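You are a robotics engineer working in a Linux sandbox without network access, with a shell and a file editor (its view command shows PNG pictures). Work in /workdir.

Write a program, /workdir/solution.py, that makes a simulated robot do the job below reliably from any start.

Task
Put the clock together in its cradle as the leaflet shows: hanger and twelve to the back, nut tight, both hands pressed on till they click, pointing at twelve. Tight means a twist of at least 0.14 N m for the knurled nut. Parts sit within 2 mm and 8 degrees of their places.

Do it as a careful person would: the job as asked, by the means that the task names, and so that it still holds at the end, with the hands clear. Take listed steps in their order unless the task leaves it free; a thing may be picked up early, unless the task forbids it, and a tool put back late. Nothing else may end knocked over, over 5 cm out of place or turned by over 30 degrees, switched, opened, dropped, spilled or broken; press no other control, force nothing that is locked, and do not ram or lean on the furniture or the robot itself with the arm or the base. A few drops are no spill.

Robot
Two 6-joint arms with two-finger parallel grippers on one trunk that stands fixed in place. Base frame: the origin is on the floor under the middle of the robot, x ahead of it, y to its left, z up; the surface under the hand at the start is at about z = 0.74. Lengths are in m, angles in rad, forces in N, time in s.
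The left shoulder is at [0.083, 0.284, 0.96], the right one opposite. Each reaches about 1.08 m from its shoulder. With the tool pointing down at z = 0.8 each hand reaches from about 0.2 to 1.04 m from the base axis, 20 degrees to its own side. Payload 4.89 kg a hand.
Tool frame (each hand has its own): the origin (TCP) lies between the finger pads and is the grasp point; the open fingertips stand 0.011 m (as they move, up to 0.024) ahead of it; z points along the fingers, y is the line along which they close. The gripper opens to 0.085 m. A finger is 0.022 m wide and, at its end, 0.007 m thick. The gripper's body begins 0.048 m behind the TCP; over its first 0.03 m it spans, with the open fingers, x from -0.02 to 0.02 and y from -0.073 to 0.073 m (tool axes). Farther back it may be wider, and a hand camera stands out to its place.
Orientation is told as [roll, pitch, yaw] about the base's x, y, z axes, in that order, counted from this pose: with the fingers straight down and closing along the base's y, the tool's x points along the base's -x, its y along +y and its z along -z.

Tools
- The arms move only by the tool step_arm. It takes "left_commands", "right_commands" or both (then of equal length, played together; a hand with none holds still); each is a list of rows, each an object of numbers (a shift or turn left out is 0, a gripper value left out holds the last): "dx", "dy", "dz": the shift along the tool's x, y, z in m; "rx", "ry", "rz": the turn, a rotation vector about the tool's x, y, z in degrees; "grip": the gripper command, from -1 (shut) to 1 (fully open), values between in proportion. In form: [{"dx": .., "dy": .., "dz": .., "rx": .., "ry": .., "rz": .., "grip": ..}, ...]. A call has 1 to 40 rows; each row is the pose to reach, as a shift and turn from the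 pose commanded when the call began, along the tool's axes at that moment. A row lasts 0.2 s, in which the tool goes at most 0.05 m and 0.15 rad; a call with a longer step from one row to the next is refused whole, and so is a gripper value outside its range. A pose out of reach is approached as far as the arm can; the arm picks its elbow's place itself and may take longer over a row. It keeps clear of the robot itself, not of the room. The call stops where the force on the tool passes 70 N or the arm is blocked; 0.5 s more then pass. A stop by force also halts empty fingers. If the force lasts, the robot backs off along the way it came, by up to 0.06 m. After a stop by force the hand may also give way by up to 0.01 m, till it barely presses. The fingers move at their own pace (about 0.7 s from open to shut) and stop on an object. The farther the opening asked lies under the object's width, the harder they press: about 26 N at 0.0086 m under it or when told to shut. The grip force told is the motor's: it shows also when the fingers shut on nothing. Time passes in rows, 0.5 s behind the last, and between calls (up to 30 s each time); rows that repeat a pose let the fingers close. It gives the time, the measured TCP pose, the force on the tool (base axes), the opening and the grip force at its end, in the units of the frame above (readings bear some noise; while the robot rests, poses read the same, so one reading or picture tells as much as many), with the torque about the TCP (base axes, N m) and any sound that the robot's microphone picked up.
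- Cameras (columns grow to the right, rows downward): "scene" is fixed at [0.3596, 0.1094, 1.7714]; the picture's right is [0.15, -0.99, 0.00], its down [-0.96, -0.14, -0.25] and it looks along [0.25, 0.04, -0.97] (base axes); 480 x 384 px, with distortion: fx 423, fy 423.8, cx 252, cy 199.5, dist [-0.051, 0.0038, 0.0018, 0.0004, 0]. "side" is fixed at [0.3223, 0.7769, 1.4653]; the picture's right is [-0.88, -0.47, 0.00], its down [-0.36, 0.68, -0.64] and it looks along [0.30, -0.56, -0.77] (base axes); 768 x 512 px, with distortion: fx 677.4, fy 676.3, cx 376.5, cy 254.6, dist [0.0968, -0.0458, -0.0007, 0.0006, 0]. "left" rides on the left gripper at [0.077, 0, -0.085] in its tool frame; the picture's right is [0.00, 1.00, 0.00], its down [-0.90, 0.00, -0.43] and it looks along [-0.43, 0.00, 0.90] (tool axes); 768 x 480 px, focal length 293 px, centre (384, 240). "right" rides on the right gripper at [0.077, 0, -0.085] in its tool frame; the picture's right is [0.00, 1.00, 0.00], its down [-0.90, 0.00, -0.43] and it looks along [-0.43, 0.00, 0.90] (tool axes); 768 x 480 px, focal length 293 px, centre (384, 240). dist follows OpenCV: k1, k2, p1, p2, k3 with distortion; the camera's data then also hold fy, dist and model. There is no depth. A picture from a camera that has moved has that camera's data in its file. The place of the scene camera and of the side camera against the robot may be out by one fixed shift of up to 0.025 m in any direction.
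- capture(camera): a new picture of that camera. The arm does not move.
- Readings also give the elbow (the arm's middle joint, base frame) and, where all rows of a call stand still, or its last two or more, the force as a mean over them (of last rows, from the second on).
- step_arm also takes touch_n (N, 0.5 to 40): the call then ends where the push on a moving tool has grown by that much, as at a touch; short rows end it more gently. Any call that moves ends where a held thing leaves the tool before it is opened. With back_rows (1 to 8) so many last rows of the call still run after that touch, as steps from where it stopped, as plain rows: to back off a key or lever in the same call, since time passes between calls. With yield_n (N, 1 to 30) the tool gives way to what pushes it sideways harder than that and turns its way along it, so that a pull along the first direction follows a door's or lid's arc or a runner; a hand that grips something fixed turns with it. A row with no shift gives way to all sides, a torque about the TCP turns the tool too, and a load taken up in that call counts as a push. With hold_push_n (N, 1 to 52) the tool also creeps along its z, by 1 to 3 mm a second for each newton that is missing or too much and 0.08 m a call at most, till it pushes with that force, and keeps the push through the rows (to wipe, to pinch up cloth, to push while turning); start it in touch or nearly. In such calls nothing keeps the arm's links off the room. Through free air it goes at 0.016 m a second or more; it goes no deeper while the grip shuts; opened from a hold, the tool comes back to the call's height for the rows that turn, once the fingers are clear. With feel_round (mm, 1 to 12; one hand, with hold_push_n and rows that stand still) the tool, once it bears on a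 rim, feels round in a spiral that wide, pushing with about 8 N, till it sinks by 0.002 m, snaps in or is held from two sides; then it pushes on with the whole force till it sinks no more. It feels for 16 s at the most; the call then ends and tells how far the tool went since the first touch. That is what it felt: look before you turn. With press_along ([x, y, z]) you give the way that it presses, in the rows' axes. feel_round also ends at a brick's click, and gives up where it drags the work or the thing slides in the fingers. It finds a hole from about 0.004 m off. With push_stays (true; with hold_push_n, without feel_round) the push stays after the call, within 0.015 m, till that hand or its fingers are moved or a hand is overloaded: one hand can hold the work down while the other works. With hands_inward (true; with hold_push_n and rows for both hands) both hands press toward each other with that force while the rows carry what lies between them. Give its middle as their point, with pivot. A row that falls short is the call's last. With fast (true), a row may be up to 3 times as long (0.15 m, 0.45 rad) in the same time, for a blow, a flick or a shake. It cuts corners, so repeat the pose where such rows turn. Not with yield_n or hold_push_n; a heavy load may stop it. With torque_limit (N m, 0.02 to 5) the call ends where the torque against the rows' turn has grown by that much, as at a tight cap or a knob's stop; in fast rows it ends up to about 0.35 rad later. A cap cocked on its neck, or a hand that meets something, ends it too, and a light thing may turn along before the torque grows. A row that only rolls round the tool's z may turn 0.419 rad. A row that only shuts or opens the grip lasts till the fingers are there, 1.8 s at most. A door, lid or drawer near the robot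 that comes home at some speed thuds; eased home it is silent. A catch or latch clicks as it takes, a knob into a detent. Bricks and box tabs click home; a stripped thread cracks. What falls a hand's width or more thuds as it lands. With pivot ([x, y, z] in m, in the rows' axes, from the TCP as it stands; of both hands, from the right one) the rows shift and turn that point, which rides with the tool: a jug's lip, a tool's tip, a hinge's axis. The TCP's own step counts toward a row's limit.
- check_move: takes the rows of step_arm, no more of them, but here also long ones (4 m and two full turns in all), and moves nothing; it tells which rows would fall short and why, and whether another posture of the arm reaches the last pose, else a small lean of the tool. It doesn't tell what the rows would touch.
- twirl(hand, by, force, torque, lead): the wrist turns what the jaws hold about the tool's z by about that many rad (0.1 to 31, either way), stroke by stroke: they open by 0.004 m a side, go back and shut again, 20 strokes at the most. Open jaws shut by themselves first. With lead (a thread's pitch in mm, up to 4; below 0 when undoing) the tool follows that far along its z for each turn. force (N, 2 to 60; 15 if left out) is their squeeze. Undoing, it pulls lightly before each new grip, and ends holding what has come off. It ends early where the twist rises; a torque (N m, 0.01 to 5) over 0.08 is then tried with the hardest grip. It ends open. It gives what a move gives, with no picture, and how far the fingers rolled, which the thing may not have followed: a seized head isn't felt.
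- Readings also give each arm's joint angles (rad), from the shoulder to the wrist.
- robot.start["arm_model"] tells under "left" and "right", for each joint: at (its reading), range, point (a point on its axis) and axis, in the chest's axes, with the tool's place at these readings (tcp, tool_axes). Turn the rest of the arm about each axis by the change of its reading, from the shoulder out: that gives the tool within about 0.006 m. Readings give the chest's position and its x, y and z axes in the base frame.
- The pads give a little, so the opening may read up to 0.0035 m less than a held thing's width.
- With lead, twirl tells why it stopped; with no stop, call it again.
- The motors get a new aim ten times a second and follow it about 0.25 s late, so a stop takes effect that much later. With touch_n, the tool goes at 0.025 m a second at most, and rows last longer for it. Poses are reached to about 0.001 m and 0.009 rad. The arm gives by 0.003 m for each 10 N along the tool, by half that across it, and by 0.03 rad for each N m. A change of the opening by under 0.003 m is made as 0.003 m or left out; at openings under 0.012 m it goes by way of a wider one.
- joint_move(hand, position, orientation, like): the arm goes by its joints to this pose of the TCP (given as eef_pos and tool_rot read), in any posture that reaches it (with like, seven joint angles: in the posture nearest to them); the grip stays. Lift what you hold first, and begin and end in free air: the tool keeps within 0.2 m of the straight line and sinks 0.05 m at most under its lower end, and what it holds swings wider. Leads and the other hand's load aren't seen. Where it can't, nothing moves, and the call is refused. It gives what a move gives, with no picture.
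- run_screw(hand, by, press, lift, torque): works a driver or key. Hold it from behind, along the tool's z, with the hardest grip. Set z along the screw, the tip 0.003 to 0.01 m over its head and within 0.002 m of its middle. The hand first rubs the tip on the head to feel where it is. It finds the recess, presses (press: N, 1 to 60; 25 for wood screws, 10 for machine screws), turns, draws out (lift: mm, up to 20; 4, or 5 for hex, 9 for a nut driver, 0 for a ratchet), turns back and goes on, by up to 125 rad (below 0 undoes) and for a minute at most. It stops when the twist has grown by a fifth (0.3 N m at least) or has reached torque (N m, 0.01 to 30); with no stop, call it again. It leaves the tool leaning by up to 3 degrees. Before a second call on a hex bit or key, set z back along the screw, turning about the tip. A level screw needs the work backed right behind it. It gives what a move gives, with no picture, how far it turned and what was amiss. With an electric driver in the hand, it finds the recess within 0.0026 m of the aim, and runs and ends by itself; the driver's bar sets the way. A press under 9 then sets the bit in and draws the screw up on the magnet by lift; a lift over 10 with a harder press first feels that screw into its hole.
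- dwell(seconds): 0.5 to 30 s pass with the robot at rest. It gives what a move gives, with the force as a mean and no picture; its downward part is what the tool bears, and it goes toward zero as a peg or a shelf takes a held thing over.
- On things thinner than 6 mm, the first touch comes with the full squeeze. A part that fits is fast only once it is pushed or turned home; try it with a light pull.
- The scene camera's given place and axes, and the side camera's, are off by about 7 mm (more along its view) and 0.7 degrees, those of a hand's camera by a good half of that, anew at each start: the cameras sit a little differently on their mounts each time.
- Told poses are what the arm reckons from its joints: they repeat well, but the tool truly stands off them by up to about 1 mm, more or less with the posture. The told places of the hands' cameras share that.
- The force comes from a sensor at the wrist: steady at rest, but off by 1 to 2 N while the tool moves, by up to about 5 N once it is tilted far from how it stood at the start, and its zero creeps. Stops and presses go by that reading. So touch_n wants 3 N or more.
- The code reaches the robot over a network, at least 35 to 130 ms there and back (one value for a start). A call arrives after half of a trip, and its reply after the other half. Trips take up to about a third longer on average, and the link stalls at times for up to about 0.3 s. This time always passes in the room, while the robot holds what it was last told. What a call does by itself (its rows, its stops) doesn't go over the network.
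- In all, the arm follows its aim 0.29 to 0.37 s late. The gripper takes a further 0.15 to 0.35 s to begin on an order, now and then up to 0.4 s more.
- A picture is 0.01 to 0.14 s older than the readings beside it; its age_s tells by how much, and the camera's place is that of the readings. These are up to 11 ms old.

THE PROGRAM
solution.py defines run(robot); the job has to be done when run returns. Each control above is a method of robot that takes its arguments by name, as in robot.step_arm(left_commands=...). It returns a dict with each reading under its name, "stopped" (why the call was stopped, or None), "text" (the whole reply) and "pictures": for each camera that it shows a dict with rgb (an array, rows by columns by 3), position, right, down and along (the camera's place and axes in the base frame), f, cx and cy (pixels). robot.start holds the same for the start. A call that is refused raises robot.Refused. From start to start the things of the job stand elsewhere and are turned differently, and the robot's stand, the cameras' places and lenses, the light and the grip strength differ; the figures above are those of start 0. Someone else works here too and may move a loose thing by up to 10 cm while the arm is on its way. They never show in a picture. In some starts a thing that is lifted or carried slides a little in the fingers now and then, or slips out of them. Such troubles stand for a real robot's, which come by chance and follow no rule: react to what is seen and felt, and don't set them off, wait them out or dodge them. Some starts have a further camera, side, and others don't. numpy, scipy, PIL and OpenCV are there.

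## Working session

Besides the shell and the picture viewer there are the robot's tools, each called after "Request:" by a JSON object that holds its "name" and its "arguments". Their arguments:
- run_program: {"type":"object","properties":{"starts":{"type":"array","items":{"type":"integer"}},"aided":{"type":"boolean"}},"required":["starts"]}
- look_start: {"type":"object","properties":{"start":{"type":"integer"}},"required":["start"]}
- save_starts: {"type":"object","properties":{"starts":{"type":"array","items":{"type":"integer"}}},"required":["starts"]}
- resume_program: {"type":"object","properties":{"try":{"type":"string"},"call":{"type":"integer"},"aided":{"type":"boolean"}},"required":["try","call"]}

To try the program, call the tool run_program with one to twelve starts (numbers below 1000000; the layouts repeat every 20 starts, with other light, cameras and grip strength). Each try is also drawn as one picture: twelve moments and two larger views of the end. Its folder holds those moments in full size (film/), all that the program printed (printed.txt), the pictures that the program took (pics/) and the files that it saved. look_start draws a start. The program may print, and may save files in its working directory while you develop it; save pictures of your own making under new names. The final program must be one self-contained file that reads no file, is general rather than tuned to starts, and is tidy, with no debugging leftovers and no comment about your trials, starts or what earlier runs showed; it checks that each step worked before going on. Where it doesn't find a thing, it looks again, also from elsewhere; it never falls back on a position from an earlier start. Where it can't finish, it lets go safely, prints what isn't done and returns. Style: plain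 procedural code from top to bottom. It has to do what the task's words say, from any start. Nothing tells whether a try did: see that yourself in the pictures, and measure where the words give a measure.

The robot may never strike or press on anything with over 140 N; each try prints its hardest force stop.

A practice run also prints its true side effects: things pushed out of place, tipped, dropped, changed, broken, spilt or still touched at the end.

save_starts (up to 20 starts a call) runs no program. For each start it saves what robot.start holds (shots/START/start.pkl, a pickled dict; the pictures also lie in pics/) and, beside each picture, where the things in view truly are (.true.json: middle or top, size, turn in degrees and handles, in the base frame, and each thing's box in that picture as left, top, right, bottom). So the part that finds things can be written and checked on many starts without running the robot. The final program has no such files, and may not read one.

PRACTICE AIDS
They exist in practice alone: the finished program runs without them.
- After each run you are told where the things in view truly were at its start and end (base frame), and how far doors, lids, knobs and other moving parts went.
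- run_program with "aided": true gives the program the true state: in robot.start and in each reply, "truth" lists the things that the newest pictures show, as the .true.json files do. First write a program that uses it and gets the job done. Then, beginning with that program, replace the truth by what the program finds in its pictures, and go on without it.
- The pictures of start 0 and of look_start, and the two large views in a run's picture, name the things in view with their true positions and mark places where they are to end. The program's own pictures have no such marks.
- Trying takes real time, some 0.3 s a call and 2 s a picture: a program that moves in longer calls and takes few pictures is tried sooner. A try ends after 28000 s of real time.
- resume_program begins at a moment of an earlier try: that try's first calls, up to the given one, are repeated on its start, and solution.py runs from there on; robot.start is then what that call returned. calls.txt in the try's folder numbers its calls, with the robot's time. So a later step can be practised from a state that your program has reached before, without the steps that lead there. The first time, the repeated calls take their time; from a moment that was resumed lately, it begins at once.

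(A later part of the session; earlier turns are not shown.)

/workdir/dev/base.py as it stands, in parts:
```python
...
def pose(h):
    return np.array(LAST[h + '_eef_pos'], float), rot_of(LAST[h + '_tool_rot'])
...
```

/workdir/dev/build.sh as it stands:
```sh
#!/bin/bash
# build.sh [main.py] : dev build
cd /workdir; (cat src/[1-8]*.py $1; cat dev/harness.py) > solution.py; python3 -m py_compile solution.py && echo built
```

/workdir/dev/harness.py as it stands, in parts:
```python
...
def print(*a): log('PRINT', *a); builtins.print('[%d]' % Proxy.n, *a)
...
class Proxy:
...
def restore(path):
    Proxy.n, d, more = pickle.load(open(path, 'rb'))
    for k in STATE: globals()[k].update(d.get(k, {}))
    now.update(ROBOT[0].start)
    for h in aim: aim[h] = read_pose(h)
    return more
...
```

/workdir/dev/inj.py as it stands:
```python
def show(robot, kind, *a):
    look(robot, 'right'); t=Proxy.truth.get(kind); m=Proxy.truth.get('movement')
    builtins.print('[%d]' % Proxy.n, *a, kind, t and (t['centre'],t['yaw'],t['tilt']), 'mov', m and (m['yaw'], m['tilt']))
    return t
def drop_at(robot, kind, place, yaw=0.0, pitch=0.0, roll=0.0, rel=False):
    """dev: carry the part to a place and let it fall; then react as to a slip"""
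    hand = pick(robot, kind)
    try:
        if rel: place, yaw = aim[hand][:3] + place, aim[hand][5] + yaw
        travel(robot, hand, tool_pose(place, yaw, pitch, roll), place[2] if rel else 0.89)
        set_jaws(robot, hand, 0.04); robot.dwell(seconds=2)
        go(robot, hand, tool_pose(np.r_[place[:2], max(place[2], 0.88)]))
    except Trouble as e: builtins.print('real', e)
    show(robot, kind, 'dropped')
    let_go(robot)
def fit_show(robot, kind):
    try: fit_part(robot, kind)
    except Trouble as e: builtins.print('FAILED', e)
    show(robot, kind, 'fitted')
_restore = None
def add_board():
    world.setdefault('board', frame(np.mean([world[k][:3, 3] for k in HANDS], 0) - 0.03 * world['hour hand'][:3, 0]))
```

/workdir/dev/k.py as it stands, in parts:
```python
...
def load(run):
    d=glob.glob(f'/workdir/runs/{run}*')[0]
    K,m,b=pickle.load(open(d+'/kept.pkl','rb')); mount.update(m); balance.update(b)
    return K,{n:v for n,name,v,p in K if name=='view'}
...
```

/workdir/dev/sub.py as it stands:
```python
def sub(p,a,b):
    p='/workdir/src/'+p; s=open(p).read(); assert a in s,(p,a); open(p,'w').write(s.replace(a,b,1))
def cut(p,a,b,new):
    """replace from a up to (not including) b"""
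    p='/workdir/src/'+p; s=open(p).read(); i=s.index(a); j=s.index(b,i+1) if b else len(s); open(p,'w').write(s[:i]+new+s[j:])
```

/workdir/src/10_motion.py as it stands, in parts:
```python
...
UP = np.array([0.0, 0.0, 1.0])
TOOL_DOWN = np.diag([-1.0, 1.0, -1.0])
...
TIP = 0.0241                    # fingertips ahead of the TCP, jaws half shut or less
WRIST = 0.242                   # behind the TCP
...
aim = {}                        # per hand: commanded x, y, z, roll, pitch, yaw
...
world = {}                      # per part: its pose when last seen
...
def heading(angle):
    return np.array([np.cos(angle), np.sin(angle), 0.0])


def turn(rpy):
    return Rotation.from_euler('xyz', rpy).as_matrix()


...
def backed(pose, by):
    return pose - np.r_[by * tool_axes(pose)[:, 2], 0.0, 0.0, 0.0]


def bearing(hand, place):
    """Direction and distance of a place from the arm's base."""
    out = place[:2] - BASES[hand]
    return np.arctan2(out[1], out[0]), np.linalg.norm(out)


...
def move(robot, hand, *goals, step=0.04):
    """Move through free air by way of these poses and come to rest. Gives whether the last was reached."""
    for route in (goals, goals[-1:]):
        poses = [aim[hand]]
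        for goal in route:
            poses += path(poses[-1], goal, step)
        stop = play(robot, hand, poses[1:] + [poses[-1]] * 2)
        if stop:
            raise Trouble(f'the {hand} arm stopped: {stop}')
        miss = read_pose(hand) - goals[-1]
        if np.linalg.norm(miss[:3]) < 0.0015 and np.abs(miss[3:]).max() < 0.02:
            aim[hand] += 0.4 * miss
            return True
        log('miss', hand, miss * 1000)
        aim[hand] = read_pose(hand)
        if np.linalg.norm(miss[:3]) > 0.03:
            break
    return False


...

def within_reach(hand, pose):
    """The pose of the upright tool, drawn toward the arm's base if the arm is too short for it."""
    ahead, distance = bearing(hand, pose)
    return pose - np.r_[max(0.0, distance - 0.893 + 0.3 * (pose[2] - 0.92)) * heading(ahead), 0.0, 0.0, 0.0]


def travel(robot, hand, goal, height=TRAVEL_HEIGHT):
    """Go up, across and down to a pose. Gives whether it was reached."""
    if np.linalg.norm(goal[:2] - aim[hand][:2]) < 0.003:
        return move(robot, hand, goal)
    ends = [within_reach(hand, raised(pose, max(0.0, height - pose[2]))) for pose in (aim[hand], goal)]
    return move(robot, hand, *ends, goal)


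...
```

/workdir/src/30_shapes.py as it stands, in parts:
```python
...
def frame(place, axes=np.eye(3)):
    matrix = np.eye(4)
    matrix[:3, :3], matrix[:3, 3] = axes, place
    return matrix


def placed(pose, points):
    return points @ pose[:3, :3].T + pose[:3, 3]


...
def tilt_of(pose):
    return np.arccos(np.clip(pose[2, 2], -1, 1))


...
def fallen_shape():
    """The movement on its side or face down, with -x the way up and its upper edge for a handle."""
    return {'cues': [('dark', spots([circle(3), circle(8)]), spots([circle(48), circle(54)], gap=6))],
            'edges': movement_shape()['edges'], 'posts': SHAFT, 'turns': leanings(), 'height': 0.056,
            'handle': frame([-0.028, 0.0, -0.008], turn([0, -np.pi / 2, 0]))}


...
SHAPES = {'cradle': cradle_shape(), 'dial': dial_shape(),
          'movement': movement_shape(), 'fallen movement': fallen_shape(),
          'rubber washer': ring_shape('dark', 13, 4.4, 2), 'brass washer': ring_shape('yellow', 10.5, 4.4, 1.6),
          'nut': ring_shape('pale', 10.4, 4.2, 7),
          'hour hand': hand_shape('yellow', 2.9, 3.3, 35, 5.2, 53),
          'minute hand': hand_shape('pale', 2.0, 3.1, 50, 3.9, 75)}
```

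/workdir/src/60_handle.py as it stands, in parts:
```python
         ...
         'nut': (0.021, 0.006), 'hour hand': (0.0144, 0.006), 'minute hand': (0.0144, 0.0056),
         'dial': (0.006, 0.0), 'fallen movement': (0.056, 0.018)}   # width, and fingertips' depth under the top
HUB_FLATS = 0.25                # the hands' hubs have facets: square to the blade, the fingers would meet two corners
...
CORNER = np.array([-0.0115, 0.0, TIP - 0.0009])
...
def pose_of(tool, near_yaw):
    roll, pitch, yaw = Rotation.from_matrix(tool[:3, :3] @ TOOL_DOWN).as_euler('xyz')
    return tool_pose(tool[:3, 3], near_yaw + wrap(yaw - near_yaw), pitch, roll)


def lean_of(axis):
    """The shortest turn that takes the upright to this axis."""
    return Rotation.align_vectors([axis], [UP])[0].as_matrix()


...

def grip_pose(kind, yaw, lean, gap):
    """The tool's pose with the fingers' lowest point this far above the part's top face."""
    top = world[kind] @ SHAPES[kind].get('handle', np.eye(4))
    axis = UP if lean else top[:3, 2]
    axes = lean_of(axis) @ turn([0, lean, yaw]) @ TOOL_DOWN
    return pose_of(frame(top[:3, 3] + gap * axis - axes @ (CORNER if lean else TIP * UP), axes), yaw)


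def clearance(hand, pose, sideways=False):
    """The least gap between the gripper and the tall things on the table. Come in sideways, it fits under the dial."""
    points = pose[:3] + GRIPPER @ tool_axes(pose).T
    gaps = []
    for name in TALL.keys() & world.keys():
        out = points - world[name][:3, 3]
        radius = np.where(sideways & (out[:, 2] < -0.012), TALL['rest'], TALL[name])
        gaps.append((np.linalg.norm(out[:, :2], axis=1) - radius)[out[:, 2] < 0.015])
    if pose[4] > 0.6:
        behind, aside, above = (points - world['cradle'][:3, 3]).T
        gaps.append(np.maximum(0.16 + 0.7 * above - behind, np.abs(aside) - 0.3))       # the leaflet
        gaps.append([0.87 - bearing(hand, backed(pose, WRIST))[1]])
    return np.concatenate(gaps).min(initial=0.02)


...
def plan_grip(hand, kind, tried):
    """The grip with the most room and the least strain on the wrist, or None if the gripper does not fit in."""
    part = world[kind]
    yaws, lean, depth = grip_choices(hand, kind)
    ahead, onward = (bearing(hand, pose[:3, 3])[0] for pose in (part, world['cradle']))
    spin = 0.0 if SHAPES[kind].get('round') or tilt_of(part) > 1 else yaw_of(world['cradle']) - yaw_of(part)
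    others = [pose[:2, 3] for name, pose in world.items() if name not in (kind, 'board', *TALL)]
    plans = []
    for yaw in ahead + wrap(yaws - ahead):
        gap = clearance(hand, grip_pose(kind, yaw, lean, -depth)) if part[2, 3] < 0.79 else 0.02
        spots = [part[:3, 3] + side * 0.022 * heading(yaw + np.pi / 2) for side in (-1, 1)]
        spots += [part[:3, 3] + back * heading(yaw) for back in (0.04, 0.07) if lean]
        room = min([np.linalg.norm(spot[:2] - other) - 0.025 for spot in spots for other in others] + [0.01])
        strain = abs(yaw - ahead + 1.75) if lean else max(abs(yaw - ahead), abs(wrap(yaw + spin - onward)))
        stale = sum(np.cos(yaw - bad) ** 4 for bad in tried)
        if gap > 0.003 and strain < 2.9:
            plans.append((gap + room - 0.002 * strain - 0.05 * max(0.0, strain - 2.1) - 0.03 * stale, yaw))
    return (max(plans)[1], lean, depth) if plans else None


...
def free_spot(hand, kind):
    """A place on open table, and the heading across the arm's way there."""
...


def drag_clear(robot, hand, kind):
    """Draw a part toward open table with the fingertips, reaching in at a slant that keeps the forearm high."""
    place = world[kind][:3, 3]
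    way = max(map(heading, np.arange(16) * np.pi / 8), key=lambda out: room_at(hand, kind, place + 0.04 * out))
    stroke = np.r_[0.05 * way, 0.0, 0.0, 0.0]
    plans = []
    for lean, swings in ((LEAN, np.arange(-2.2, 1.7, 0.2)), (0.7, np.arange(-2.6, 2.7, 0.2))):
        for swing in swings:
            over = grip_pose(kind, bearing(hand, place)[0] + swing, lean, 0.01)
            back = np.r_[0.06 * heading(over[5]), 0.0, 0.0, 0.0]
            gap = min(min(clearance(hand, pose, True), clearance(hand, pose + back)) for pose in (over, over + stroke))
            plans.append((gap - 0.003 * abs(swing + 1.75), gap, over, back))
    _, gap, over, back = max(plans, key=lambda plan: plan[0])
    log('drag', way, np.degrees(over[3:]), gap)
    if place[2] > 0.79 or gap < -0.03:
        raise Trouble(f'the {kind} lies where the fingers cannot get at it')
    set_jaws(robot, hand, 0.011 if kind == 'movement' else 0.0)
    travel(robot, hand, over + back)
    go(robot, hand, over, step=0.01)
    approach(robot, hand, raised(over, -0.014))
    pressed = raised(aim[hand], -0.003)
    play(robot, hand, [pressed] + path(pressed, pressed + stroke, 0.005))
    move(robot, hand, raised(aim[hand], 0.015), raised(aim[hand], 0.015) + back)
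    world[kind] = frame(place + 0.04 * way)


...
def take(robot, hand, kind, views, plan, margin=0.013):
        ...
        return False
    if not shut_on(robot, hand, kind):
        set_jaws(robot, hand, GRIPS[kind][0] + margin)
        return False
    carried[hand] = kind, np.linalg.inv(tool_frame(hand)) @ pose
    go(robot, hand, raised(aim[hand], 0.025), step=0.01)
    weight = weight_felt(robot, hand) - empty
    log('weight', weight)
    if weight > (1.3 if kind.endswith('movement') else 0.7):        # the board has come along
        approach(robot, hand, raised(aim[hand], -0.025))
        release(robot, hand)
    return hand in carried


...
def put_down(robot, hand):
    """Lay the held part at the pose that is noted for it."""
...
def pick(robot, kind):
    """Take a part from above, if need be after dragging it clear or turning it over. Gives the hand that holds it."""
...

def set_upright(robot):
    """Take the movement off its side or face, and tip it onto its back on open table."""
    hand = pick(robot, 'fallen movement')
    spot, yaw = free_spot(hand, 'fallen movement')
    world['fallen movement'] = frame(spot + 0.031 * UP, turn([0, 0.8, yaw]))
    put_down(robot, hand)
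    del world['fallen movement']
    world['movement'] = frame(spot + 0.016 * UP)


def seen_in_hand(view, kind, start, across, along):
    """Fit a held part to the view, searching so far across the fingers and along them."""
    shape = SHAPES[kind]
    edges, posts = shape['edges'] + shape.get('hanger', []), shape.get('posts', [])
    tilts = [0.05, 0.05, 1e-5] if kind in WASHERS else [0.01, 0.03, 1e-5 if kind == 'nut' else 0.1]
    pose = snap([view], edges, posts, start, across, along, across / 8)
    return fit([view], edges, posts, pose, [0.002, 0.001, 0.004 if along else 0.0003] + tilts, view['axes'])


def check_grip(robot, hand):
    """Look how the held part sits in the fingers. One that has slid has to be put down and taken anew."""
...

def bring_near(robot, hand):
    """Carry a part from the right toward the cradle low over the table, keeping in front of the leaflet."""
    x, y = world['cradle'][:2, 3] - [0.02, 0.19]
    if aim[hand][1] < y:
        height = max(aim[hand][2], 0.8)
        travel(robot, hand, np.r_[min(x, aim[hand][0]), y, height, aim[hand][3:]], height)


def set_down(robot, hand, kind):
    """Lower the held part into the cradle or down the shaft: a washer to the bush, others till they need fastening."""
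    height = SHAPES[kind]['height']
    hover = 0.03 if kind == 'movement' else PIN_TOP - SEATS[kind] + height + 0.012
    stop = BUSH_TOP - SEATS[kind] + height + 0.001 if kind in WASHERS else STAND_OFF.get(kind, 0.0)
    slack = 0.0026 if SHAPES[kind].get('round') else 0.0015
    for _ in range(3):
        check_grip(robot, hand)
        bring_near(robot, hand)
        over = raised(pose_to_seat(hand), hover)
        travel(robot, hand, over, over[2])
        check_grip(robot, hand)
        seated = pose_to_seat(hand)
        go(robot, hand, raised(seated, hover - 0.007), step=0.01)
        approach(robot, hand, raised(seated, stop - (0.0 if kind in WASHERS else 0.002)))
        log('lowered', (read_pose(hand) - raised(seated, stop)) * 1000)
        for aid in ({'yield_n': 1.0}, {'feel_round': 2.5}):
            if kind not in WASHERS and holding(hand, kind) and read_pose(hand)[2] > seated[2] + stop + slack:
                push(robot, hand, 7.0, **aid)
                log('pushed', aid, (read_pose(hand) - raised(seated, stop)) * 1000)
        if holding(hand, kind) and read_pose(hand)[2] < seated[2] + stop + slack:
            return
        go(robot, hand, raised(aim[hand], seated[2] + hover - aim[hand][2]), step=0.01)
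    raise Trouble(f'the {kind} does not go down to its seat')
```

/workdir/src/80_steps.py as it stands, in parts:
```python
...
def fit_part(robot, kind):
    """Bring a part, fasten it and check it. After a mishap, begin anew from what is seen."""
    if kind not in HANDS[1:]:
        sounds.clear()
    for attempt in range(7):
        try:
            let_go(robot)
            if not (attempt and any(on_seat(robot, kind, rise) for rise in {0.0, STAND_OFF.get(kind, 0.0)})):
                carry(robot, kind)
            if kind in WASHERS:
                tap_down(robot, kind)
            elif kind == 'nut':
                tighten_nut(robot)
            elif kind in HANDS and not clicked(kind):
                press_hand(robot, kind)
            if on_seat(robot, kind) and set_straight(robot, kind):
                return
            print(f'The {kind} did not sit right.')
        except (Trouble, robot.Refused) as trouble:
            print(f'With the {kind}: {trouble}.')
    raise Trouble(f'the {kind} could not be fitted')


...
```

```bash
cd /workdir; awk '($1>=189 && $1<=200)||($1>=321 && $1<=329)||($1>=348 && $1<=357)||($1>=466 && $1<=473)' runs/054_start35/trace.txt | cut -c1-125;  awk '($1>=185 && $1<=193)' runs/053_start35/trace.txt | cut -c1-125
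```

```text
190 step_arm r t363 p[ 480.1 -437.3  782.3] r[ 0.1 -0.1 65.1] F[-0.5 -0.3 -0.2] w21.3 g0 {'touch_n': 4.0} | 
192 step_arm r t364 p[ 480.1 -437.3  782.3] r[ 0.1 -0.1 65.1] F[-0.4 -0.2  0. ] w7.7 g30  | 
193 step_arm r t366 p[ 480.2 -437.2  807.6] r[ 0.1 -0.1 65.1] F[-0.2  0.1 -1. ] w7.7 g29  | 
194 dwell r t368 p[ 480.2 -437.2  807.5] r[ 0.1 -0.1 65.1] F[-0.1  0.1 -0.7] w7.7 g30 {'seconds': 1.0} | 
196 step_arm r t371 p[480.9 -69.9 806.7] r[ 0.2 -0.1 65.1] F[-0.9 -0.5 -0.5] w3.2 g25  | 
197 step_arm r t375 p[686.1 120.2 877. ] r[  0.2  -0.1 -22.8] F[-1.1 -0.4  3.8] w3.2 g26  | 
198 step_arm r t376 p[685.1 119.7 876.8] r[ -0.1   0.  -22.6] F[-1.9  0.2  6.5] w3.2 g26  | 
199 dwell r t378 p[685.2 119.6 876.8] r[ -0.1   0.  -22.6] F[-1.6  0.3  6.3] w3.2 g26 {'seconds': 1.0} | 
200 step_arm r t380 p[637.6 -11.8 876. ] r[ 0.1  0.1 -1.6] F[-0.1  0.4  0. ] w0.0 g21  | stopped in row 5 (right hand): the h
321 dwell r t621 p[ 480.6 -439.7  820.5] r[ 0.1  0.  15.2] F[ 0.1  0.5 -0.4] w20.6 g0 {'seconds': 1.0} | 
323 step_arm r t624 p[ 480.9 -440.   783.5] r[ 0.1  0.  15.2] F[ 0.5  0.  -0.3] w20.6 g0 {'touch_n': 4.0} | 
325 step_arm r t626 p[ 480.9 -440.   783.5] r[ 0.1  0.  15.2] F[ 0.6  0.1 -0.4] w7.7 g30  | 
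326 step_arm r t628 p[ 480.8 -439.5  810.1] r[ 0.1  0.  15.2] F[-0.4  0.2  3.4] w0.0 g20  | 
327 step_arm r t629 p[ 480.9 -439.5  809.9] r[-0.4 -0.2 14.6] F[-2.1  1.2 10.1] w0.0 g20  | 
328 dwell r t630 p[ 481.  -439.6  809.9] r[-0.4 -0.3 14.6] F[-1.8  1.  10. ] w0.0 g21 {'seconds': 1.0} | 
329 step_arm r t632 p[ 480.4 -439.5  888.9] r[-0.3 -0.3 14.6] F[ 0.   0.1 -0.7] w0.0 g25  | stopped in row 3 (right hand): th
348 dwell r t673 p[ 478.1 -440.8  819.9] r[ 0.   0.  19.9] F[-0.2  0.2 -0.2] w21.3 g0 {'seconds': 1.0} | 
350 step_arm r t676 p[ 478.2 -441.   783.5] r[ 0.   0.  19.9] F[0.2 0.3 0.4] w21.3 g0 {'touch_n': 4.0} | 
352 step_arm r t678 p[ 478.2 -441.   783.5] r[ 0.   0.  19.9] F[0.3 0.  0.3] w7.3 g30  | 
353 step_arm r t679 p[ 477.7 -440.8  808.3] r[ 0.   0.  19.9] F[ 0.1  0.5 -1.7] w7.3 g30  | 
354 dwell r t681 p[ 477.7 -440.8  808.2] r[ 0.   0.  19.9] F[ 0.2  0.3 -1.5] w7.3 g30 {'seconds': 1.0} | 
356 step_arm r t684 p[478.1 -69.2 808.1] r[ 0.1  0.  19.9] F[-0.2  0.2 -0.9] w3.2 g26  | 
357 step_arm r t687 p[684.2 120.  875.5] r[-0.1  0.4 18.3] F[-0.1  0.2 -0.4] w0.0 g21  | stopped in row 12 (right hand): the 
467 step_arm r t904 p[ 480.6 -434.8  782.9] r[  0.1  -0.1 -70.2] F[ 0.   0.1 -0.1] w20.6 g0 {'touch_n': 4.0} | 
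469 step_arm r t905 p[ 480.6 -434.9  782.8] r[ -0.1   0.3 -70.2] F[-0.1  0.1 -0.3] w7.7 g30  | 
470 step_arm r t907 p[ 480.2 -434.7  807.8] r[ -0.1   0.3 -70.2] F[-0.1 -0.5 -1.4] w7.7 g30  | 
471 dwell r t908 p[ 480.2 -434.7  807.8] r[ -0.1   0.3 -70.2] F[-0.1 -0.5 -1.5] w7.7 g29 {'seconds': 1.0} | 
472 step_arm r t911 p[ 480.4 -435.   783.1] r[ -0.1   0.3 -70.2] F[ 0.2  0.3 -1. ] w7.7 g30 {'touch_n': 4.0} | 
473 step_arm r t912 p[ 480.5 -435.   783.2] r[ -0.1   0.3 -70.2] F[ 0.   0.5 -0.2] w21.3 g0  | 
185 step_arm r t332 p[ 481.  -436.5  782.9] r[  0.   -0.2 -70.2] F[0.2 0.2 0.1] w7.7 g30  | 
186 step_arm r t333 p[ 480.9 -436.8  808.1] r[  0.   -0.2 -70.2] F[-0.2  0.1 -1.2] w7.7 g30  | 
187 dwell r t335 p[ 480.9 -436.8  808. ] r[  0.   -0.2 -70.2] F[-0.2  0.1 -1. ] w7.7 g30 {'seconds': 1.0} | 
189 step_arm r t339 p[479.9 -69.8 808.1] r[  0.   -0.2 -70.2] F[ 0.2 -0.3 -0.9] w7.7 g30  | 
190 step_arm r t343 p[639.6  79.2 876.6] r[ 0.  -0.3 70.8] F[-0.4  0.  -0.7] w7.3 g30  | 
191 step_arm r t346 p[684.3 120.7 876.5] r[ -0.2  -0.3 110.3] F[-0.3  0.  -0.6] w7.3 g30  | 
192 step_arm r t347 p[685.  119.9 875.3] r[  0.2  -0.1 110.3] F[-0.4  0.4 -0.8] w7.3 g30  | 
```

```bash
cd /workdir; rm -rf runs/05[345]*/pics; cat > dev/e.py <<'E'
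from sub import *
cut('10_motion.py',"def within_reach","def travel",'''def within_reach(hand, pose):
    """The pose, drawn toward the arm's base if the arm is too short for it."""
    ahead, distance = bearing(hand, backed(pose, WRIST))
    reach = 0.893 - 0.3 * (pose[2] - 0.92) - 0.04 * abs(pose[4])
    return pose - np.r_[max(0.0, distance - reach) * heading(ahead), 0.0, 0.0, 0.0]


''')
sub('10_motion.py',"        if stop:\n            raise","        if stop and (hand in carried or 'left the tool' not in stop):\n            raise")
sub('60_handle.py',"if pose[4] > 0.6:","if abs(pose[4]) > 0.5:")
sub('60_handle.py',"if weight > (1.3 if kind.endswith('movement') else 0.7):        # the board has come along","if weight > 0.9 and not kind.endswith('movement'):      # the board has come along")
cut('60_handle.py',"def bring_near","def set_down",'''def bring_near(robot, hand, kind):
    """Carry a part from the right toward the cradle low over the table, keeping in front of the leaflet."""
    x, y = world['cradle'][:2, 3] - [0.02, 0.19]
    if aim[hand][1] < y:
        height = max(aim[hand][2], 0.83 if kind == 'movement' else 0.8)
        travel(robot, hand, np.r_[min(x, aim[hand][0]), y, height, aim[hand][3:]], height)
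        check_grip(robot, hand)


''')
sub('60_handle.py',"bring_near(robot, hand)\n        over","bring_near(robot, hand, kind)\n        over")
sub('60_handle.py',"hover = 0.03 if kind","hover = 0.04 if kind")
sub('80_steps.py',"for attempt in range(7):","for attempt in range(8):")
E
python3 dev/e.py; cat > dev/r2.py <<'E'
def main(robot):
    restore('/workdir/runs/042_start35/cp_movement.pkl'); Proxy.n = 92
    world['fallen movement'] = frame(np.array([0.735, -0.054, 0.766])); del world['movement']
    set_upright(robot)
    fit_show(robot, 'movement')
E
dev/build.sh "dev/inj.py dev/r2.py"
```

```text
built
```

Request:
{"name": "resume_program", "arguments": {"try": "048_start35", "call": 91, "aided": true}}

```text
start 35: the program crashed; ended at 451 s after 94 calls; force stops 0; side effects: none; picture: runs/056_start35/film.png
truly, at the start (base frame, m): clock movement middle [0.743, 0.03, 0.763], turned -95.0 degrees; rubber washer middle [0.557, -0.087, 0.756], turned -101.0 degrees; poured clock face middle [0.606, 0.312, 0.818], turned -41.0 degrees; brass washer middle [0.547, -0.141, 0.756], turned -101.0 degrees; knurled nut middle [0.622, -0.355, 0.744], turned 87.0 degrees; hour hand middle [0.659, -0.133, 0.758], turned -101.0 degrees; minute hand middle [0.658, -0.194, 0.758], turned -101.0 degrees; dial rest middle [0.606, 0.312, 0.777], turned -69.0 degrees; clock parts board middle [0.613, -0.154, 0.747], turned -101.0 degrees
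truly, at the end (base frame, m): clock movement middle [0.747, -0.034, 0.764], turned 78.0 degrees; rubber washer middle [0.557, -0.087, 0.756], turned -101.0 degrees; poured clock face middle [0.606, 0.312, 0.818], turned -41.0 degrees; brass washer middle [0.547, -0.141, 0.756], turned -101.0 degrees; knurled nut middle [0.622, -0.355, 0.744], turned 87.0 degrees; hour hand middle [0.659, -0.133, 0.758], turned -101.0 degrees; minute hand middle [0.658, -0.194, 0.758], turned -101.0 degrees; clock parts board middle [0.613, -0.154, 0.747], turned -101.0 degrees; leaflet middle [0.922, 0.004, 0.873], turned -91.0 degrees
Traceback (most recent call last):
  File "solution.py", line 1628, in run
    try: main(Proxy(robot))
         ~~~~^^^^^^^^^^^^^^
  File "solution.py", line 1572, in main
    set_upright(robot)
    ~~~~~~~~~~~^^^^^^^
  File "solution.py", line 1072, in set_upright
    hand = pick(robot, 'fallen movement')
  File "solution.py", line 1067, in pick
    raise Trouble(f'the {kind} could not be gripped')
<run_path>.Trouble: the fallen movement could not be gripped
```

```bash
cd /workdir; grep -v "truth" runs/056_start35/log.txt | cut -c1-150 | head -34; python3 - <<'E'
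import pickle
K=pickle.load(open('/workdir/runs/056_start35/kept.pkl','rb'))[0]
print([k[0] for k in K])
E
```

```text
[96] locate fallen movement [734.5 -54.2 760.9] yaw 175.4 tilt 129.6
[96] drag [ 0.4 -0.9  0. ] [  0.   40.1 -86.1] 0.020
[106] locate fallen movement [733.6 -51.4 760.7] yaw 174.3 tilt 129.9
[110] locate fallen movement [733.9 -51.7 760.6] yaw 174.6 tilt 129.7
[110] drag [ 0.4 -0.9  0. ] [  0.   40.1 -85.9] 0.020
[120] locate fallen movement [733.1 -48.2 760.5] yaw 172.9 tilt 130.0
[124] locate fallen movement [733.2 -48.5 760.5] yaw 173.0 tilt 129.7
[124] drag [ 0.4 -0.9  0. ] [  0.   40.1 -85.7] 0.020
[134] locate fallen movement [734.8 -46.8 760.7] yaw 171.4 tilt 130.1
[138] locate fallen movement [734.9 -46.9 760.6] yaw 171.7 tilt 129.6
[138] drag [ 0.4 -0.9  0. ] [  0.   60.2 -97.1] 0.020
[148] locate fallen movement [734.5 -43.6 760.5] yaw 170.9 tilt 130.0
[152] locate fallen movement [734.7 -43.9 760.5] yaw 171.4 tilt 129.7
[152] drag [ 0.4 -0.9  0. ] [  0.   60.2 -96.9] 0.020
[162] locate fallen movement [733.7 -39.1 760.8] yaw 169.5 tilt 129.8
[166] locate fallen movement [734.2 -39.2 760.3] yaw 169.6 tilt 129.9
[166] drag [ 0.4 -0.9  0. ] [  0.   60.2 -96.6] 0.020
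[176] locate fallen movement [734.1 -35.6 761. ] yaw 168.2 tilt 129.9
[180] locate fallen movement [734.3 -35.7 760.4] yaw 168.7 tilt 129.7
[180] drag [ 0.4 -0.9  0. ] [  0.   60.2 -96.4] 0.020
[186] end, real 340.163
[94, 96, 104, 106, 108, 110, 118, 120, 122, 124, 132, 134, 136, 138, 146, 148, 150, 152, 160, 162, 164, 166, 174, 176, 178, 180]
```

```bash
cd /workdir; cat > dev/e.py <<'E'
from sub import *
sub('30_shapes.py',"'handle': frame([-0.028, 0.0, -0.008], turn([0, -np.pi / 2, 0]))}","'handle': np.array([-0.014, 0.0, -0.008])}")
sub('30_shapes.py',"with -x the way up and its upper edge for a handle.","with -x the way up. It is held by the upper half of its flanks.")
sub('60_handle.py',"'fallen movement': (0.056, 0.018)}","'fallen movement': (0.056, 0.004)}")
cut('60_handle.py',"def grip_pose","def clearance",'''def grip_pose(kind, yaw, lean, gap):
    """The tool's pose with the fingers' lowest point this far above the part's top face, or its handle."""
    top = placed(world[kind], SHAPES[kind].get('handle', np.zeros(3)))
    axis = UP if lean or tilt_of(world[kind]) > 1 else world[kind][:3, 2]
    axes = lean_of(axis) @ turn([0, lean, yaw]) @ TOOL_DOWN
    return pose_of(frame(top + gap * axis - axes @ (CORNER if lean else TIP * UP), axes), yaw)


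''')
cut('60_handle.py',"def set_upright","def seen_in_hand",'''def set_upright(robot):
    """Tip the movement over on open table: from its face onto its side, and from its side onto its back."""
    kind = 'fallen movement'
    for _ in range(3):
        hand = pick(robot, kind)
        spot, yaw = free_spot(hand, kind)
        on_side = tilt_of(world[kind]) < 1.75
        world[kind] = frame(spot + 0.029 * UP, turn([0, 0.8 if on_side else np.pi / 2, yaw]))
        put_down(robot, hand)
        if on_side:
            break
    del world[kind]
    world['movement'] = frame(spot + 0.016 * UP)


''')
sub('60_handle.py',"    if place[2] > 0.79 or gap < -0.03:","    if place[2] > 0.79 or gap < -0.03:")
sub('60_handle.py',"""    plans = []
    for lean, swings in""","""    above = 0.025 if kind == 'fallen movement' else 0.01
    plans = []
    for lean, swings in""")
sub('60_handle.py',"+ swing, lean, 0.01)","+ swing, lean, above)")
E
python3 dev/e.py; dev/build.sh "dev/inj.py dev/r2.py"
```

```text
built
```

Request:
{"name": "resume_program", "arguments": {"try": "048_start35", "call": 91, "aided": true}}

```text
start 35: the program ran to its end; ended at 304 s after 73 calls; force stops 0; side effects: none; picture: runs/057_start35/film.png
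truly, at the start (base frame, m): clock movement middle [0.743, 0.03, 0.763], turned -95.0 degrees; rubber washer middle [0.557, -0.087, 0.756], turned -101.0 degrees; poured clock face middle [0.606, 0.312, 0.818], turned -41.0 degrees; brass washer middle [0.547, -0.141, 0.756], turned -101.0 degrees; knurled nut middle [0.622, -0.355, 0.744], turned 87.0 degrees; hour hand middle [0.659, -0.133, 0.758], turned -101.0 degrees; minute hand middle [0.658, -0.194, 0.758], turned -101.0 degrees; dial rest middle [0.606, 0.312, 0.777], turned -69.0 degrees; clock parts board middle [0.613, -0.154, 0.747], turned -101.0 degrees
truly, at the end (base frame, m): clock movement middle [0.696, 0.12, 0.825], turned -90.0 degrees; rubber washer middle [0.557, -0.087, 0.756], turned -101.0 degrees; poured clock face middle [0.606, 0.312, 0.818], turned -41.0 degrees; brass washer middle [0.547, -0.141, 0.756], turned -101.0 degrees; hour hand middle [0.659, -0.133, 0.758], turned -101.0 degrees; minute hand middle [0.658, -0.194, 0.758], turned -101.0 degrees; dial rest middle [0.606, 0.312, 0.777], turned -69.0 degrees; leaflet middle [0.922, 0.004, 0.873], turned -91.0 degrees; clock parts board middle [0.613, -0.154, 0.747], turned -101.0 degrees
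[165] fitted movement ([0.696, 0.12, 0.825], -90.0, 0) mov (-90.0, 0)
```

```bash
cd /workdir; grep -v "truth" runs/057_start35/log.txt | cut -c1-150 | head -34
```

```text
[96] locate fallen movement [734.6 -54.  760.5] yaw 175.3 tilt 129.8
[101] low look [734.6 -54.1 760.5] yaw 175.2 tilt 129.7 0.604 yaw -4.937 lean 0.000
[103] at depth [ 0.2  0.2  0.3 -4.   3.  -0.8] 0.561
[106] weight 1.000
[115] locate fallen movement [ 480.1 -443.4  768. ] yaw 163.0 tilt 90.1
[120] low look [ 480.1 -443.3  767.8] yaw 158.9 tilt 90.2 0.787 yaw 86.795 lean 0.000
[122] at depth [ 0.4 -0.1 -0.1  2.  -3.   2.1] 0.721
[125] weight 0.800
[134] locate movement [ 481.1 -440.2  755.7] yaw 86.8 tilt 0.0
[138] locate cradle [685.1 119.9 803.9] yaw -0.0 tilt 0.0
[143] low look [ 481.1 -440.2  755.5] yaw 86.7 tilt 0.0 0.749 yaw 60.000 lean 0.000
[145] at depth [ 0.3  0.3 -0.  -3.  -0.  -0.2] 0.848
[148] weight 1.300
[149] in hand movement [ 0.4 -0.  27.2] was [ 0.5  0.3 27.1] [ 481.2 -440.4  780.7] yaw 86.6 tilt 0.3 support 0.906 0.905 slide 0.326
[151] in hand movement [ 0.4  0.  27.3] was [ 0.4 -0.  27.2] [480.7 -70.7 803. ] yaw 86.6 tilt 0.2 support 0.919 0.923 slide 0.033
[153] in hand movement [ 0.3 -0.  27.3] was [ 0.4  0.  27.3] [684.9 120.2 858.9] yaw -1.8 tilt 0.6 support 0.812 0.859 slide 0.212
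[155] lowered [ 0.2  0.2 -0.9 -2.   4.   0.9]
[164] on seat movement [685.  120.1 817.5] yaw -0.2 tilt 0.0 off [-0.   0.2 -0.9] support 0.652 colour 0.954
[164] shaft [684.4 120.5 817.5] yaw -0.2 tilt 0.0
[165] end, real 152.775
```

```bash
cd /workdir; rm -rf runs/05[67]*/pics; dev/build.sh dev/inj2.py
```

```text
built
```

Request:
{"name": "run_program", "arguments": {"starts": [62,64,67,69,71,73], "aided": true}}

```text
start 62: the program ran to its end; ended at 1649 s after 838 calls; force stops 0; side effects: none; picture: runs/058_start62/film.png
truly, at the start (base frame, m): clock movement middle [0.531, 0.123, 0.763], turned -18.0 degrees; rubber washer middle [0.593, -0.028, 0.756], turned -120.0 degrees; poured clock face middle [0.645, 0.463, 0.818], turned -63.0 degrees; brass washer middle [0.565, -0.076, 0.756], turned -120.0 degrees; knurled nut middle [0.59, -0.277, 0.744], turned -137.0 degrees; hour hand middle [0.674, -0.104, 0.758], turned -120.0 degrees; minute hand middle [0.653, -0.162, 0.758], turned -120.0 degrees; clock parts board middle [0.624, -0.11, 0.747], turned -120.0 degrees; dial rest middle [0.645, 0.463, 0.777], turned -91.0 degrees
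truly, at the end (base frame, m): clock movement middle [0.646, 0.17, 0.825], turned -88.0 degrees; rubber washer middle [0.635, 0.17, 0.819], turned -179.0 degrees; poured clock face middle [0.635, 0.171, 0.823], turned -89.0 degrees; brass washer middle [0.635, 0.17, 0.827], turned 172.0 degrees; knurled nut middle [0.635, 0.17, 0.831], turned 149.0 degrees; hour hand middle [0.654, 0.17, 0.839], turned -90.0 degrees; minute hand middle [0.665, 0.169, 0.846], turned -91.0 degrees; dial rest middle [0.645, 0.463, 0.777], turned -91.0 degrees
[90] With the movement: the right arm stopped: injected drop.
[155] With the rubber washer: the right arm stopped: injected drop.
[240] With the rubber washer: the rubber washer has slid in the fingers.
[359] With the brass washer: the right arm stopped: injected drop.
[429] With the nut: the right arm stopped: injected drop.
[539] With the hour hand: the right arm stopped: injected drop.
[643] With the hour hand: the hour hand could not be gripped.
[731] With the minute hand: the right arm stopped: injected drop.
[836] The clock is put together.

start 64: the program ran to its end; ended at 1419 s after 741 calls; force stops 0; side effects: none; picture: runs/058_start64/film.png
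truly, at the start (base frame, m): clock movement middle [0.761, 0.035, 0.763], turned 16.0 degrees; rubber washer middle [0.571, -0.209, 0.756], turned -69.0 degrees; poured clock face middle [0.618, 0.271, 0.818], turned -77.0 degrees; brass washer middle [0.59, -0.261, 0.756], turned -69.0 degrees; knurled nut middle [0.655, -0.451, 0.744], turned -143.0 degrees; hour hand middle [0.681, -0.194, 0.758], turned -69.0 degrees; minute hand middle [0.713, -0.246, 0.758], turned -69.0 degrees; dial rest middle [0.618, 0.271, 0.777], turned -105.0 degrees; clock parts board middle [0.654, -0.236, 0.747], turned -69.0 degrees
truly, at the end (base frame, m): clock movement middle [0.696, -0.03, 0.825], turned -88.0 degrees; rubber washer middle [0.685, -0.03, 0.819], turned -94.0 degrees; poured clock face middle [0.686, -0.03, 0.823], turned -92.0 degrees; brass washer middle [0.686, -0.03, 0.827], turned -154.0 degrees; knurled nut middle [0.685, -0.03, 0.831], turned -158.0 degrees; hour hand middle [0.704, -0.031, 0.839], turned -92.0 degrees; minute hand middle [0.715, -0.031, 0.846], turned -92.0 degrees
[90] With the movement: the right arm stopped: injected drop.
[149] With the rubber washer: the right arm stopped: injected drop.
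[285] With the brass washer: the right arm stopped: injected drop.
[395] With the nut: the right arm stopped: injected drop.
[480] With the hour hand: the right arm stopped: injected drop.
[589] With the minute hand: the right arm stopped: injected drop.
[689] With the minute hand: the minute hand could not be gripped.
[738] The clock is put together.

start 67: the program ran to its end; ended at 2532 s after 1284 calls; force stops 0; side effects: none; picture: runs/058_start67/film.png
truly, at the start (base frame, m): clock movement middle [0.607, 0.099, 0.763], turned 30.0 degrees; rubber washer middle [0.508, -0.24, 0.756], turned -92.0 degrees; poured clock face middle [0.577, 0.266, 0.818], turned -28.0 degrees; brass washer middle [0.506, -0.295, 0.756], turned -92.0 degrees; knurled nut middle [0.714, -0.336, 0.744], turned -38.0 degrees; hour hand middle [0.616, -0.269, 0.758], turned -92.0 degrees; minute hand middle [0.624, -0.33, 0.758], turned -92.0 degrees; dial rest middle [0.577, 0.266, 0.777], turned -56.0 degrees; clock parts board middle [0.574, -0.298, 0.747], turned -92.0 degrees
truly, at the end (base frame, m): clock movement middle [0.696, 0.02, 0.825], turned -88.0 degrees; rubber washer middle [0.685, 0.02, 0.819], turned -156.0 degrees; poured clock face middle [0.685, 0.02, 0.823], turned -88.0 degrees; brass washer middle [0.684, 0.02, 0.827], turned -121.0 degrees; knurled nut middle [0.685, 0.02, 0.831], turned -75.0 degrees; hour hand middle [0.786, -0.308, 0.751], turned -166.0 degrees; minute hand middle [0.773, -0.355, 0.758], turned -101.0 degrees
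[88] With the movement: a pose is out of the right arm's reach.
[152] With the rubber washer: the right arm stopped: injected drop.
[178] With the rubber washer: the right arm stopped: stopped in row 1 (right hand): the held thing left the tool; the commanded pose is now the measured one.
[317] With the brass washer: the right arm stopped: injected drop.
[385] With the nut: the right arm stopped: injected drop.
[552] With the hour hand: the hour hand could not be gripped.
[657] With the hour hand: the hour hand could not be gripped.
[763] With the hour hand: the hour hand could not be gripped.
[868] With the hour hand: the hour hand could not be gripped.
[974] With the hour hand: the hour hand could not be gripped.
[1080] With the hour hand: the hour hand could not be gripped.
[1183] With the hour hand: the hour hand could not be gripped.
[1281] With the hour hand: the hour hand could not be gripped.
[1281] Not done: hour hand, minute hand (the hour hand could not be fitted).

start 69: the program ran to its end; ended at 1478 s after 871 calls; force stops 0; side effects: none; picture: runs/058_start69/film.png
truly, at the start (base frame, m): clock movement middle [0.598, -0.171, 0.763], turned -150.0 degrees; rubber washer middle [0.517, -0.369, 0.756], turned -72.0 degrees; poured clock face middle [0.555, 0.225, 0.818], turned -36.0 degrees; brass washer middle [0.534, -0.421, 0.756], turned -72.0 degrees; knurled nut middle [0.638, -0.484, 0.748], turned 105.0 degrees; hour hand middle [0.628, -0.359, 0.758], turned -72.0 degrees; minute hand middle [0.657, -0.412, 0.758], turned -72.0 degrees; dial rest middle [0.555, 0.225, 0.777], turned -64.0 degrees; leaflet middle [0.87, 0.066, 0.873], turned -80.0 degrees; clock parts board middle [0.598, -0.4, 0.747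], turned -72.0 degrees
truly, at the end (base frame, m): clock movement middle [0.646, -0.03, 0.825], turned -90.0 degrees; rubber washer middle [0.635, -0.031, 0.819], turned 178.0 degrees; poured clock face middle [0.634, -0.03, 0.823], turned -86.0 degrees; brass washer middle [0.635, -0.031, 0.827], turned -66.0 degrees; knurled nut middle [0.64, -0.426, 0.759], turned 45.0 degrees; hour hand middle [0.628, -0.358, 0.758], turned -72.0 degrees; minute hand middle [0.654, -0.409, 0.758], turned -72.0 degrees; clock parts board middle [0.599, -0.399, 0.747], turned -72.0 degrees
[89] With the movement: the right arm stopped: injected drop.
[173] With the rubber washer: the right arm stopped: injected drop.
[227] With the rubber washer: the rubber washer has slipped out.
[323] With the brass washer: the right arm stopped: injected drop.
[479] With the nut: the right arm stopped: injected drop.
[540] With the nut: the nut was not found.
[595] With the nut: the nut was not found.
[649] With the nut: the nut was not found.
[703] With the nut: the nut was not found.
[757] With the nut: the nut was not found.
[814] With the nut: the nut was not found.
[869] With the nut: the nut was not found.
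[869] Not done: nut, hour hand, minute hand (the nut could not be fitted).

start 71: the program ran to its end; ended at 858 s after 500 calls; force stops 0; side effects: none; picture: runs/058_start71/film.png
truly, at the start (base frame, m): clock movement middle [0.801, 0.066, 0.763], turned 6.0 degrees; rubber washer middle [0.777, -0.1, 0.756], turned -96.0 degrees; poured clock face middle [0.662, 0.362, 0.818], turned -89.0 degrees; brass washer middle [0.771, -0.154, 0.756], turned -96.0 degrees; knurled nut middle [0.628, -0.28, 0.744], turned 147.0 degrees; hour hand middle [0.882, -0.136, 0.758], turned -96.0 degrees; minute hand middle [0.887, -0.197, 0.758], turned -96.0 degrees; dial rest middle [0.662, 0.362, 0.777], turned -117.0 degrees; clock parts board middle [0.839, -0.162, 0.747], turned -96.0 degrees; leaflet middle [1.03, 0.23, 0.873], turned -72.0 degrees
truly, at the end (base frame, m): clock movement middle [0.745, 0.17, 0.825], turned -90.0 degrees; rubber washer middle [0.734, 0.17, 0.833], turned -142.0 degrees; poured clock face middle [0.662, 0.362, 0.818], turned -89.0 degrees; brass washer middle [0.771, -0.154, 0.756], turned -96.0 degrees; knurled nut middle [0.628, -0.28, 0.744], turned 147.0 degrees; hour hand middle [0.882, -0.136, 0.758], turned -96.0 degrees; minute hand middle [0.887, -0.197, 0.758], turned -96.0 degrees
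[91] With the movement: the left arm stopped: injected drop.
[172] With the rubber washer: the right arm stopped: injected drop.
[198] With the rubber washer: the right arm stopped: stopped in row 3 (right hand): the held thing left the tool; the commanded pose is now the measured one.
[220] With the rubber washer: the right arm stopped: stopped in row 3 (right hand): the held thing left the tool; the commanded pose is now the measured one.
[256] With the rubber washer: a pose is out of the right arm's reach.
[323] With the rubber washer: the rubber washer was not found.
[383] With the rubber washer: the rubber washer was not found.
[442] With the rubber washer: the rubber washer was not found.
[497] With the rubber washer: the rubber washer was not found.
[497] Not done: rubber washer, dial, brass washer, nut, hour hand, minute hand (the rubber washer could not be fitted).

start 73: the program ran to its end; ended at 3303 s after 1685 calls; force stops 0; side effects: none; picture: runs/058_start73/film.png
truly, at the start (base frame, m): clock movement middle [0.831, -0.236, 0.763], turned 60.0 degrees; rubber washer middle [0.547, -0.22, 0.756], turned -86.0 degrees; poured clock face middle [0.756, 0.149, 0.818], turned -75.0 degrees; brass washer middle [0.551, -0.275, 0.756], turned -86.0 degrees; knurled nut middle [0.621, -0.443, 0.744], turned -113.0 degrees; hour hand middle [0.657, -0.237, 0.758], turned -86.0 degrees; minute hand middle [0.672, -0.296, 0.758], turned -86.0 degrees; dial rest middle [0.756, 0.149, 0.777], turned -103.0 degrees; clock parts board middle [0.619, -0.27, 0.747], turned -86.0 degrees
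truly, at the end (base frame, m): clock movement middle [0.746, -0.03, 0.825], turned -89.0 degrees; poured clock face middle [0.736, -0.029, 0.823], turned -89.0 degrees; knurled nut middle [0.735, -0.03, 0.831], turned -90.0 degrees; hour hand middle [0.754, -0.029, 0.839], turned -89.0 degrees; minute hand middle [0.765, -0.03, 0.846], turned -91.0 degrees
[125] With the rubber washer: the right arm stopped: injected drop.
[233] With the rubber washer: the rubber washer could not be gripped.
[340] With the rubber washer: the rubber washer could not be gripped.
[517] With the brass washer: the right arm stopped: injected drop.
[625] With the brass washer: the brass washer could not be gripped.
[735] With the brass washer: the brass washer could not be gripped.
[845] With the brass washer: the brass washer could not be gripped.
[955] With the brass washer: the brass washer could not be gripped.
[1065] With the brass washer: the brass washer could not be gripped.
[1172] With the brass washer: the brass washer could not be gripped.
[1235] With the nut: the right arm stopped: injected drop.
[1319] With the hour hand: the right arm stopped: injected drop.
[1421] With the hour hand: the hour hand could not be gripped.
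[1541] With the minute hand: the right arm stopped: stopped in row 5 (right hand): the held thing left the tool; the commanded pose is now the measured one.
[1595] With the minute hand: the right arm stopped: injected drop.
[1682] The clock is put together.
```

```bash
cd /workdir; rm -rf runs/058*/pics; f() { grep -v "miss right\|step_arm\|on seat" runs/058_start$1/log.txt | awk -F'[][]' -v a=$2 -v b=$3 '$2>=a && $2<=b' | cut -c1-135; }; echo 67; f 67 430 552 | grep -v "^.* locate" | head -32; echo 71; f 71 172 270 | grep -v " locate" | head -50
```

```text
67
[441]     441 twirl r t912 p[684.2  19.7 854.7] r[-0.2  0.  27.6] F[ 0.4 -0.7 -0.8] w31.4 g0 {'by': 6.283185307179586, 'force': 15, 'to
[449]       truth nut [685.  20. 831.] yaw 15.000 tilt 0 z [0.827, 0.835]
[449] dial [684.9  20.6 826.6] yaw 2.1 tilt 0.0
[449] shaft [684.9  20.1 819. ] yaw 0.3 tilt 0.0
[449] ==== checkpoint hour hand robot t 922.200 real 1325.496
[458] low look [ 597.1 -268.2  761.9] yaw -2.2 tilt 0.0 0.773 yaw 11.992 lean 0.000
[458]       truth hour hand [ 616. -269.  758.] yaw -2.000 tilt 0 z [0.755, 0.761]
[460] at depth [-0.  -0.2 -0.1  0.  -2.  -3.3] 0.708
[460]       truth hour hand [ 616. -269.  758.] yaw -2.000 tilt 0 z [0.755, 0.761]
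[463] weight 1.500
[476] low look [ 596.9 -268.2  761.7] yaw -4.1 tilt 0.0 0.740 yaw -18.185 lean 0.000
[476]       truth hour hand [ 615. -270.  758.] yaw -4.000 tilt 0 z [0.755, 0.761]
[478] at depth [ 0.3 -0.5  0.3 -0.  -2.  -0.6] 0.632
[478]       truth hour hand [ 615. -270.  758.] yaw -4.000 tilt 0 z [0.755, 0.761]
[481] weight 1.100
[489] drag [0.9 0.4 0. ] [  0.   40.1 -87.4] 0.020
[509] low look [ 608.6 -262.1  758. ] yaw -8.8 tilt 37.4 0.622 yaw 5.380 lean 0.000
[509]       truth hour hand [ 627. -267.  759.] yaw -17.000 tilt 44 z [0.746, 0.771]
[511] at depth [ -0.7   0.6   6.5  92.2 -27.4   5.6] 0.597
[511]       truth hour hand [ 627. -267.  758.] yaw -17.000 tilt 43 z [0.746, 0.771]
[521] low look [ 609.1 -262.   758.3] yaw -9.5 tilt 39.8 0.721 yaw -23.790 lean 0.000
[521]       truth hour hand [ 627. -267.  759.] yaw -17.000 tilt 42 z [0.746, 0.771]
[523] at depth [ -0.5  -0.1   6.   85.6  -3.4 -15.2] 0.513
[523]       truth hour hand [ 627. -268.  758.] yaw -17.000 tilt 41 z [0.746, 0.771]
[528] drag [0.9 0.4 0. ] [  0.   40.1 -87.3] 0.020
[548] low look [ 610.  -263.3  758.2] yaw -10.8 tilt 38.1 0.744 yaw 3.364 lean 0.000
[548]       truth hour hand [ 628. -269.  759.] yaw -18.000 tilt 41 z [0.746, 0.771]
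[550] at depth [ -0.3   0.7   6.   49.3 -20.2   3.9] 0.747
[550]       truth hour hand [ 628. -269.  758.] yaw -18.000 tilt 40 z [0.746, 0.771]
[552] PRINT With the hour hand: the hour hand could not be gripped.
71
[172] INJECT rubber washer at [ -8.8 -76.1  75.2] lies [ -20.  -191.   -61.9] 0
[172] PRINT With the rubber washer: the right arm stopped: injected drop.
[181] rubber line -0.072
[194] low look [715.1 -21.4 741.3] yaw 0.0 tilt 0.0 0.943 yaw -71.837 lean 1.050
[194]       truth rubber washer [715. -21. 741.] yaw -11.000 tilt 0 z [0.74, 0.742]
[196] at depth [-0.1 -0.1  1.5  0.   3.  -2.2] 0.919
[196]       truth rubber washer [715. -21. 741.] yaw -11.000 tilt 0 z [0.74, 0.742]
[197] squeeze 2.100 22.600 20.800
[198] PRINT With the rubber washer: the right arm stopped: stopped in row 3 (right hand): the held thing left the tool; the commanded p
[207] rubber line -0.070
[216] low look [715.2 -21.4 741.1] yaw -0.0 tilt 0.0 0.945 yaw -71.849 lean 1.050
[216]       truth rubber washer [715. -22. 741.] yaw -11.000 tilt 0 z [0.74, 0.742]
[218] at depth [-0.3  0.5  2.   5.  -3.   1. ] 0.938
[218]       truth rubber washer [715. -22. 741.] yaw -11.000 tilt 0 z [0.74, 0.742]
[219] squeeze 2.100 23.300 23.200
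[220] PRINT With the rubber washer: the right arm stopped: stopped in row 3 (right hand): the held thing left the tool; the commanded p
[229] rubber line -0.082
[238] low look [714.9 -21.4 741.1] yaw -0.0 tilt 0.0 0.945 yaw -71.826 lean 1.050
[238]       truth rubber washer [715. -22. 741.] yaw -11.000 tilt 0 z [0.74, 0.742]
[240] at depth [ 0.9 -0.2  2.   2.  -1.   0.6] 0.922
[240]       truth rubber washer [715. -22. 741.] yaw -11.000 tilt 0 z [0.74, 0.742]
[241] squeeze 2.100 24.800 3.700
[243] weight 0.400
[244] in hand rubber washer [-10.3   0.1  23.8] was [-10.3  -0.6  23.1] [715.1 -20.8 765.1] yaw -0.1 tilt 2.2 support 0.709 0.794 slide
[244]       truth rubber washer in hand [715. -21. 766.] yaw -11.000 tilt 0 z [0.765, 0.767]
[246] in hand rubber washer [-10.3   0.2  23.9] was [-10.3   0.1  23.8] [710.3  -4.6 779.1] yaw 0.3 tilt 3.4 support 0.690 0.768 slide 
[246]       truth rubber washer in hand [710.  -6. 780.] yaw -11.000 tilt 0 z [0.779, 0.781]
[248] in hand rubber washer [-10.6   0.1  24.1] was [-10.3   0.2  23.9] [733.3 169.3 860.7] yaw -37.2 tilt 0.2 support 0.609 0.680 slid
[248]       truth rubber washer in hand [733. 169. 861.] yaw -48.000 tilt 4 z [0.859, 0.863]
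[250] lowered [ 0.6 -0.  -0.5  1.  -3.9 -0.4]
[255] tap False [  -14.6   -31.4    73.1    21.    588.  -1435. ]
[256] PRINT With the rubber washer: a pose is out of the right arm's reach.
[263] rubber line -0.318
```

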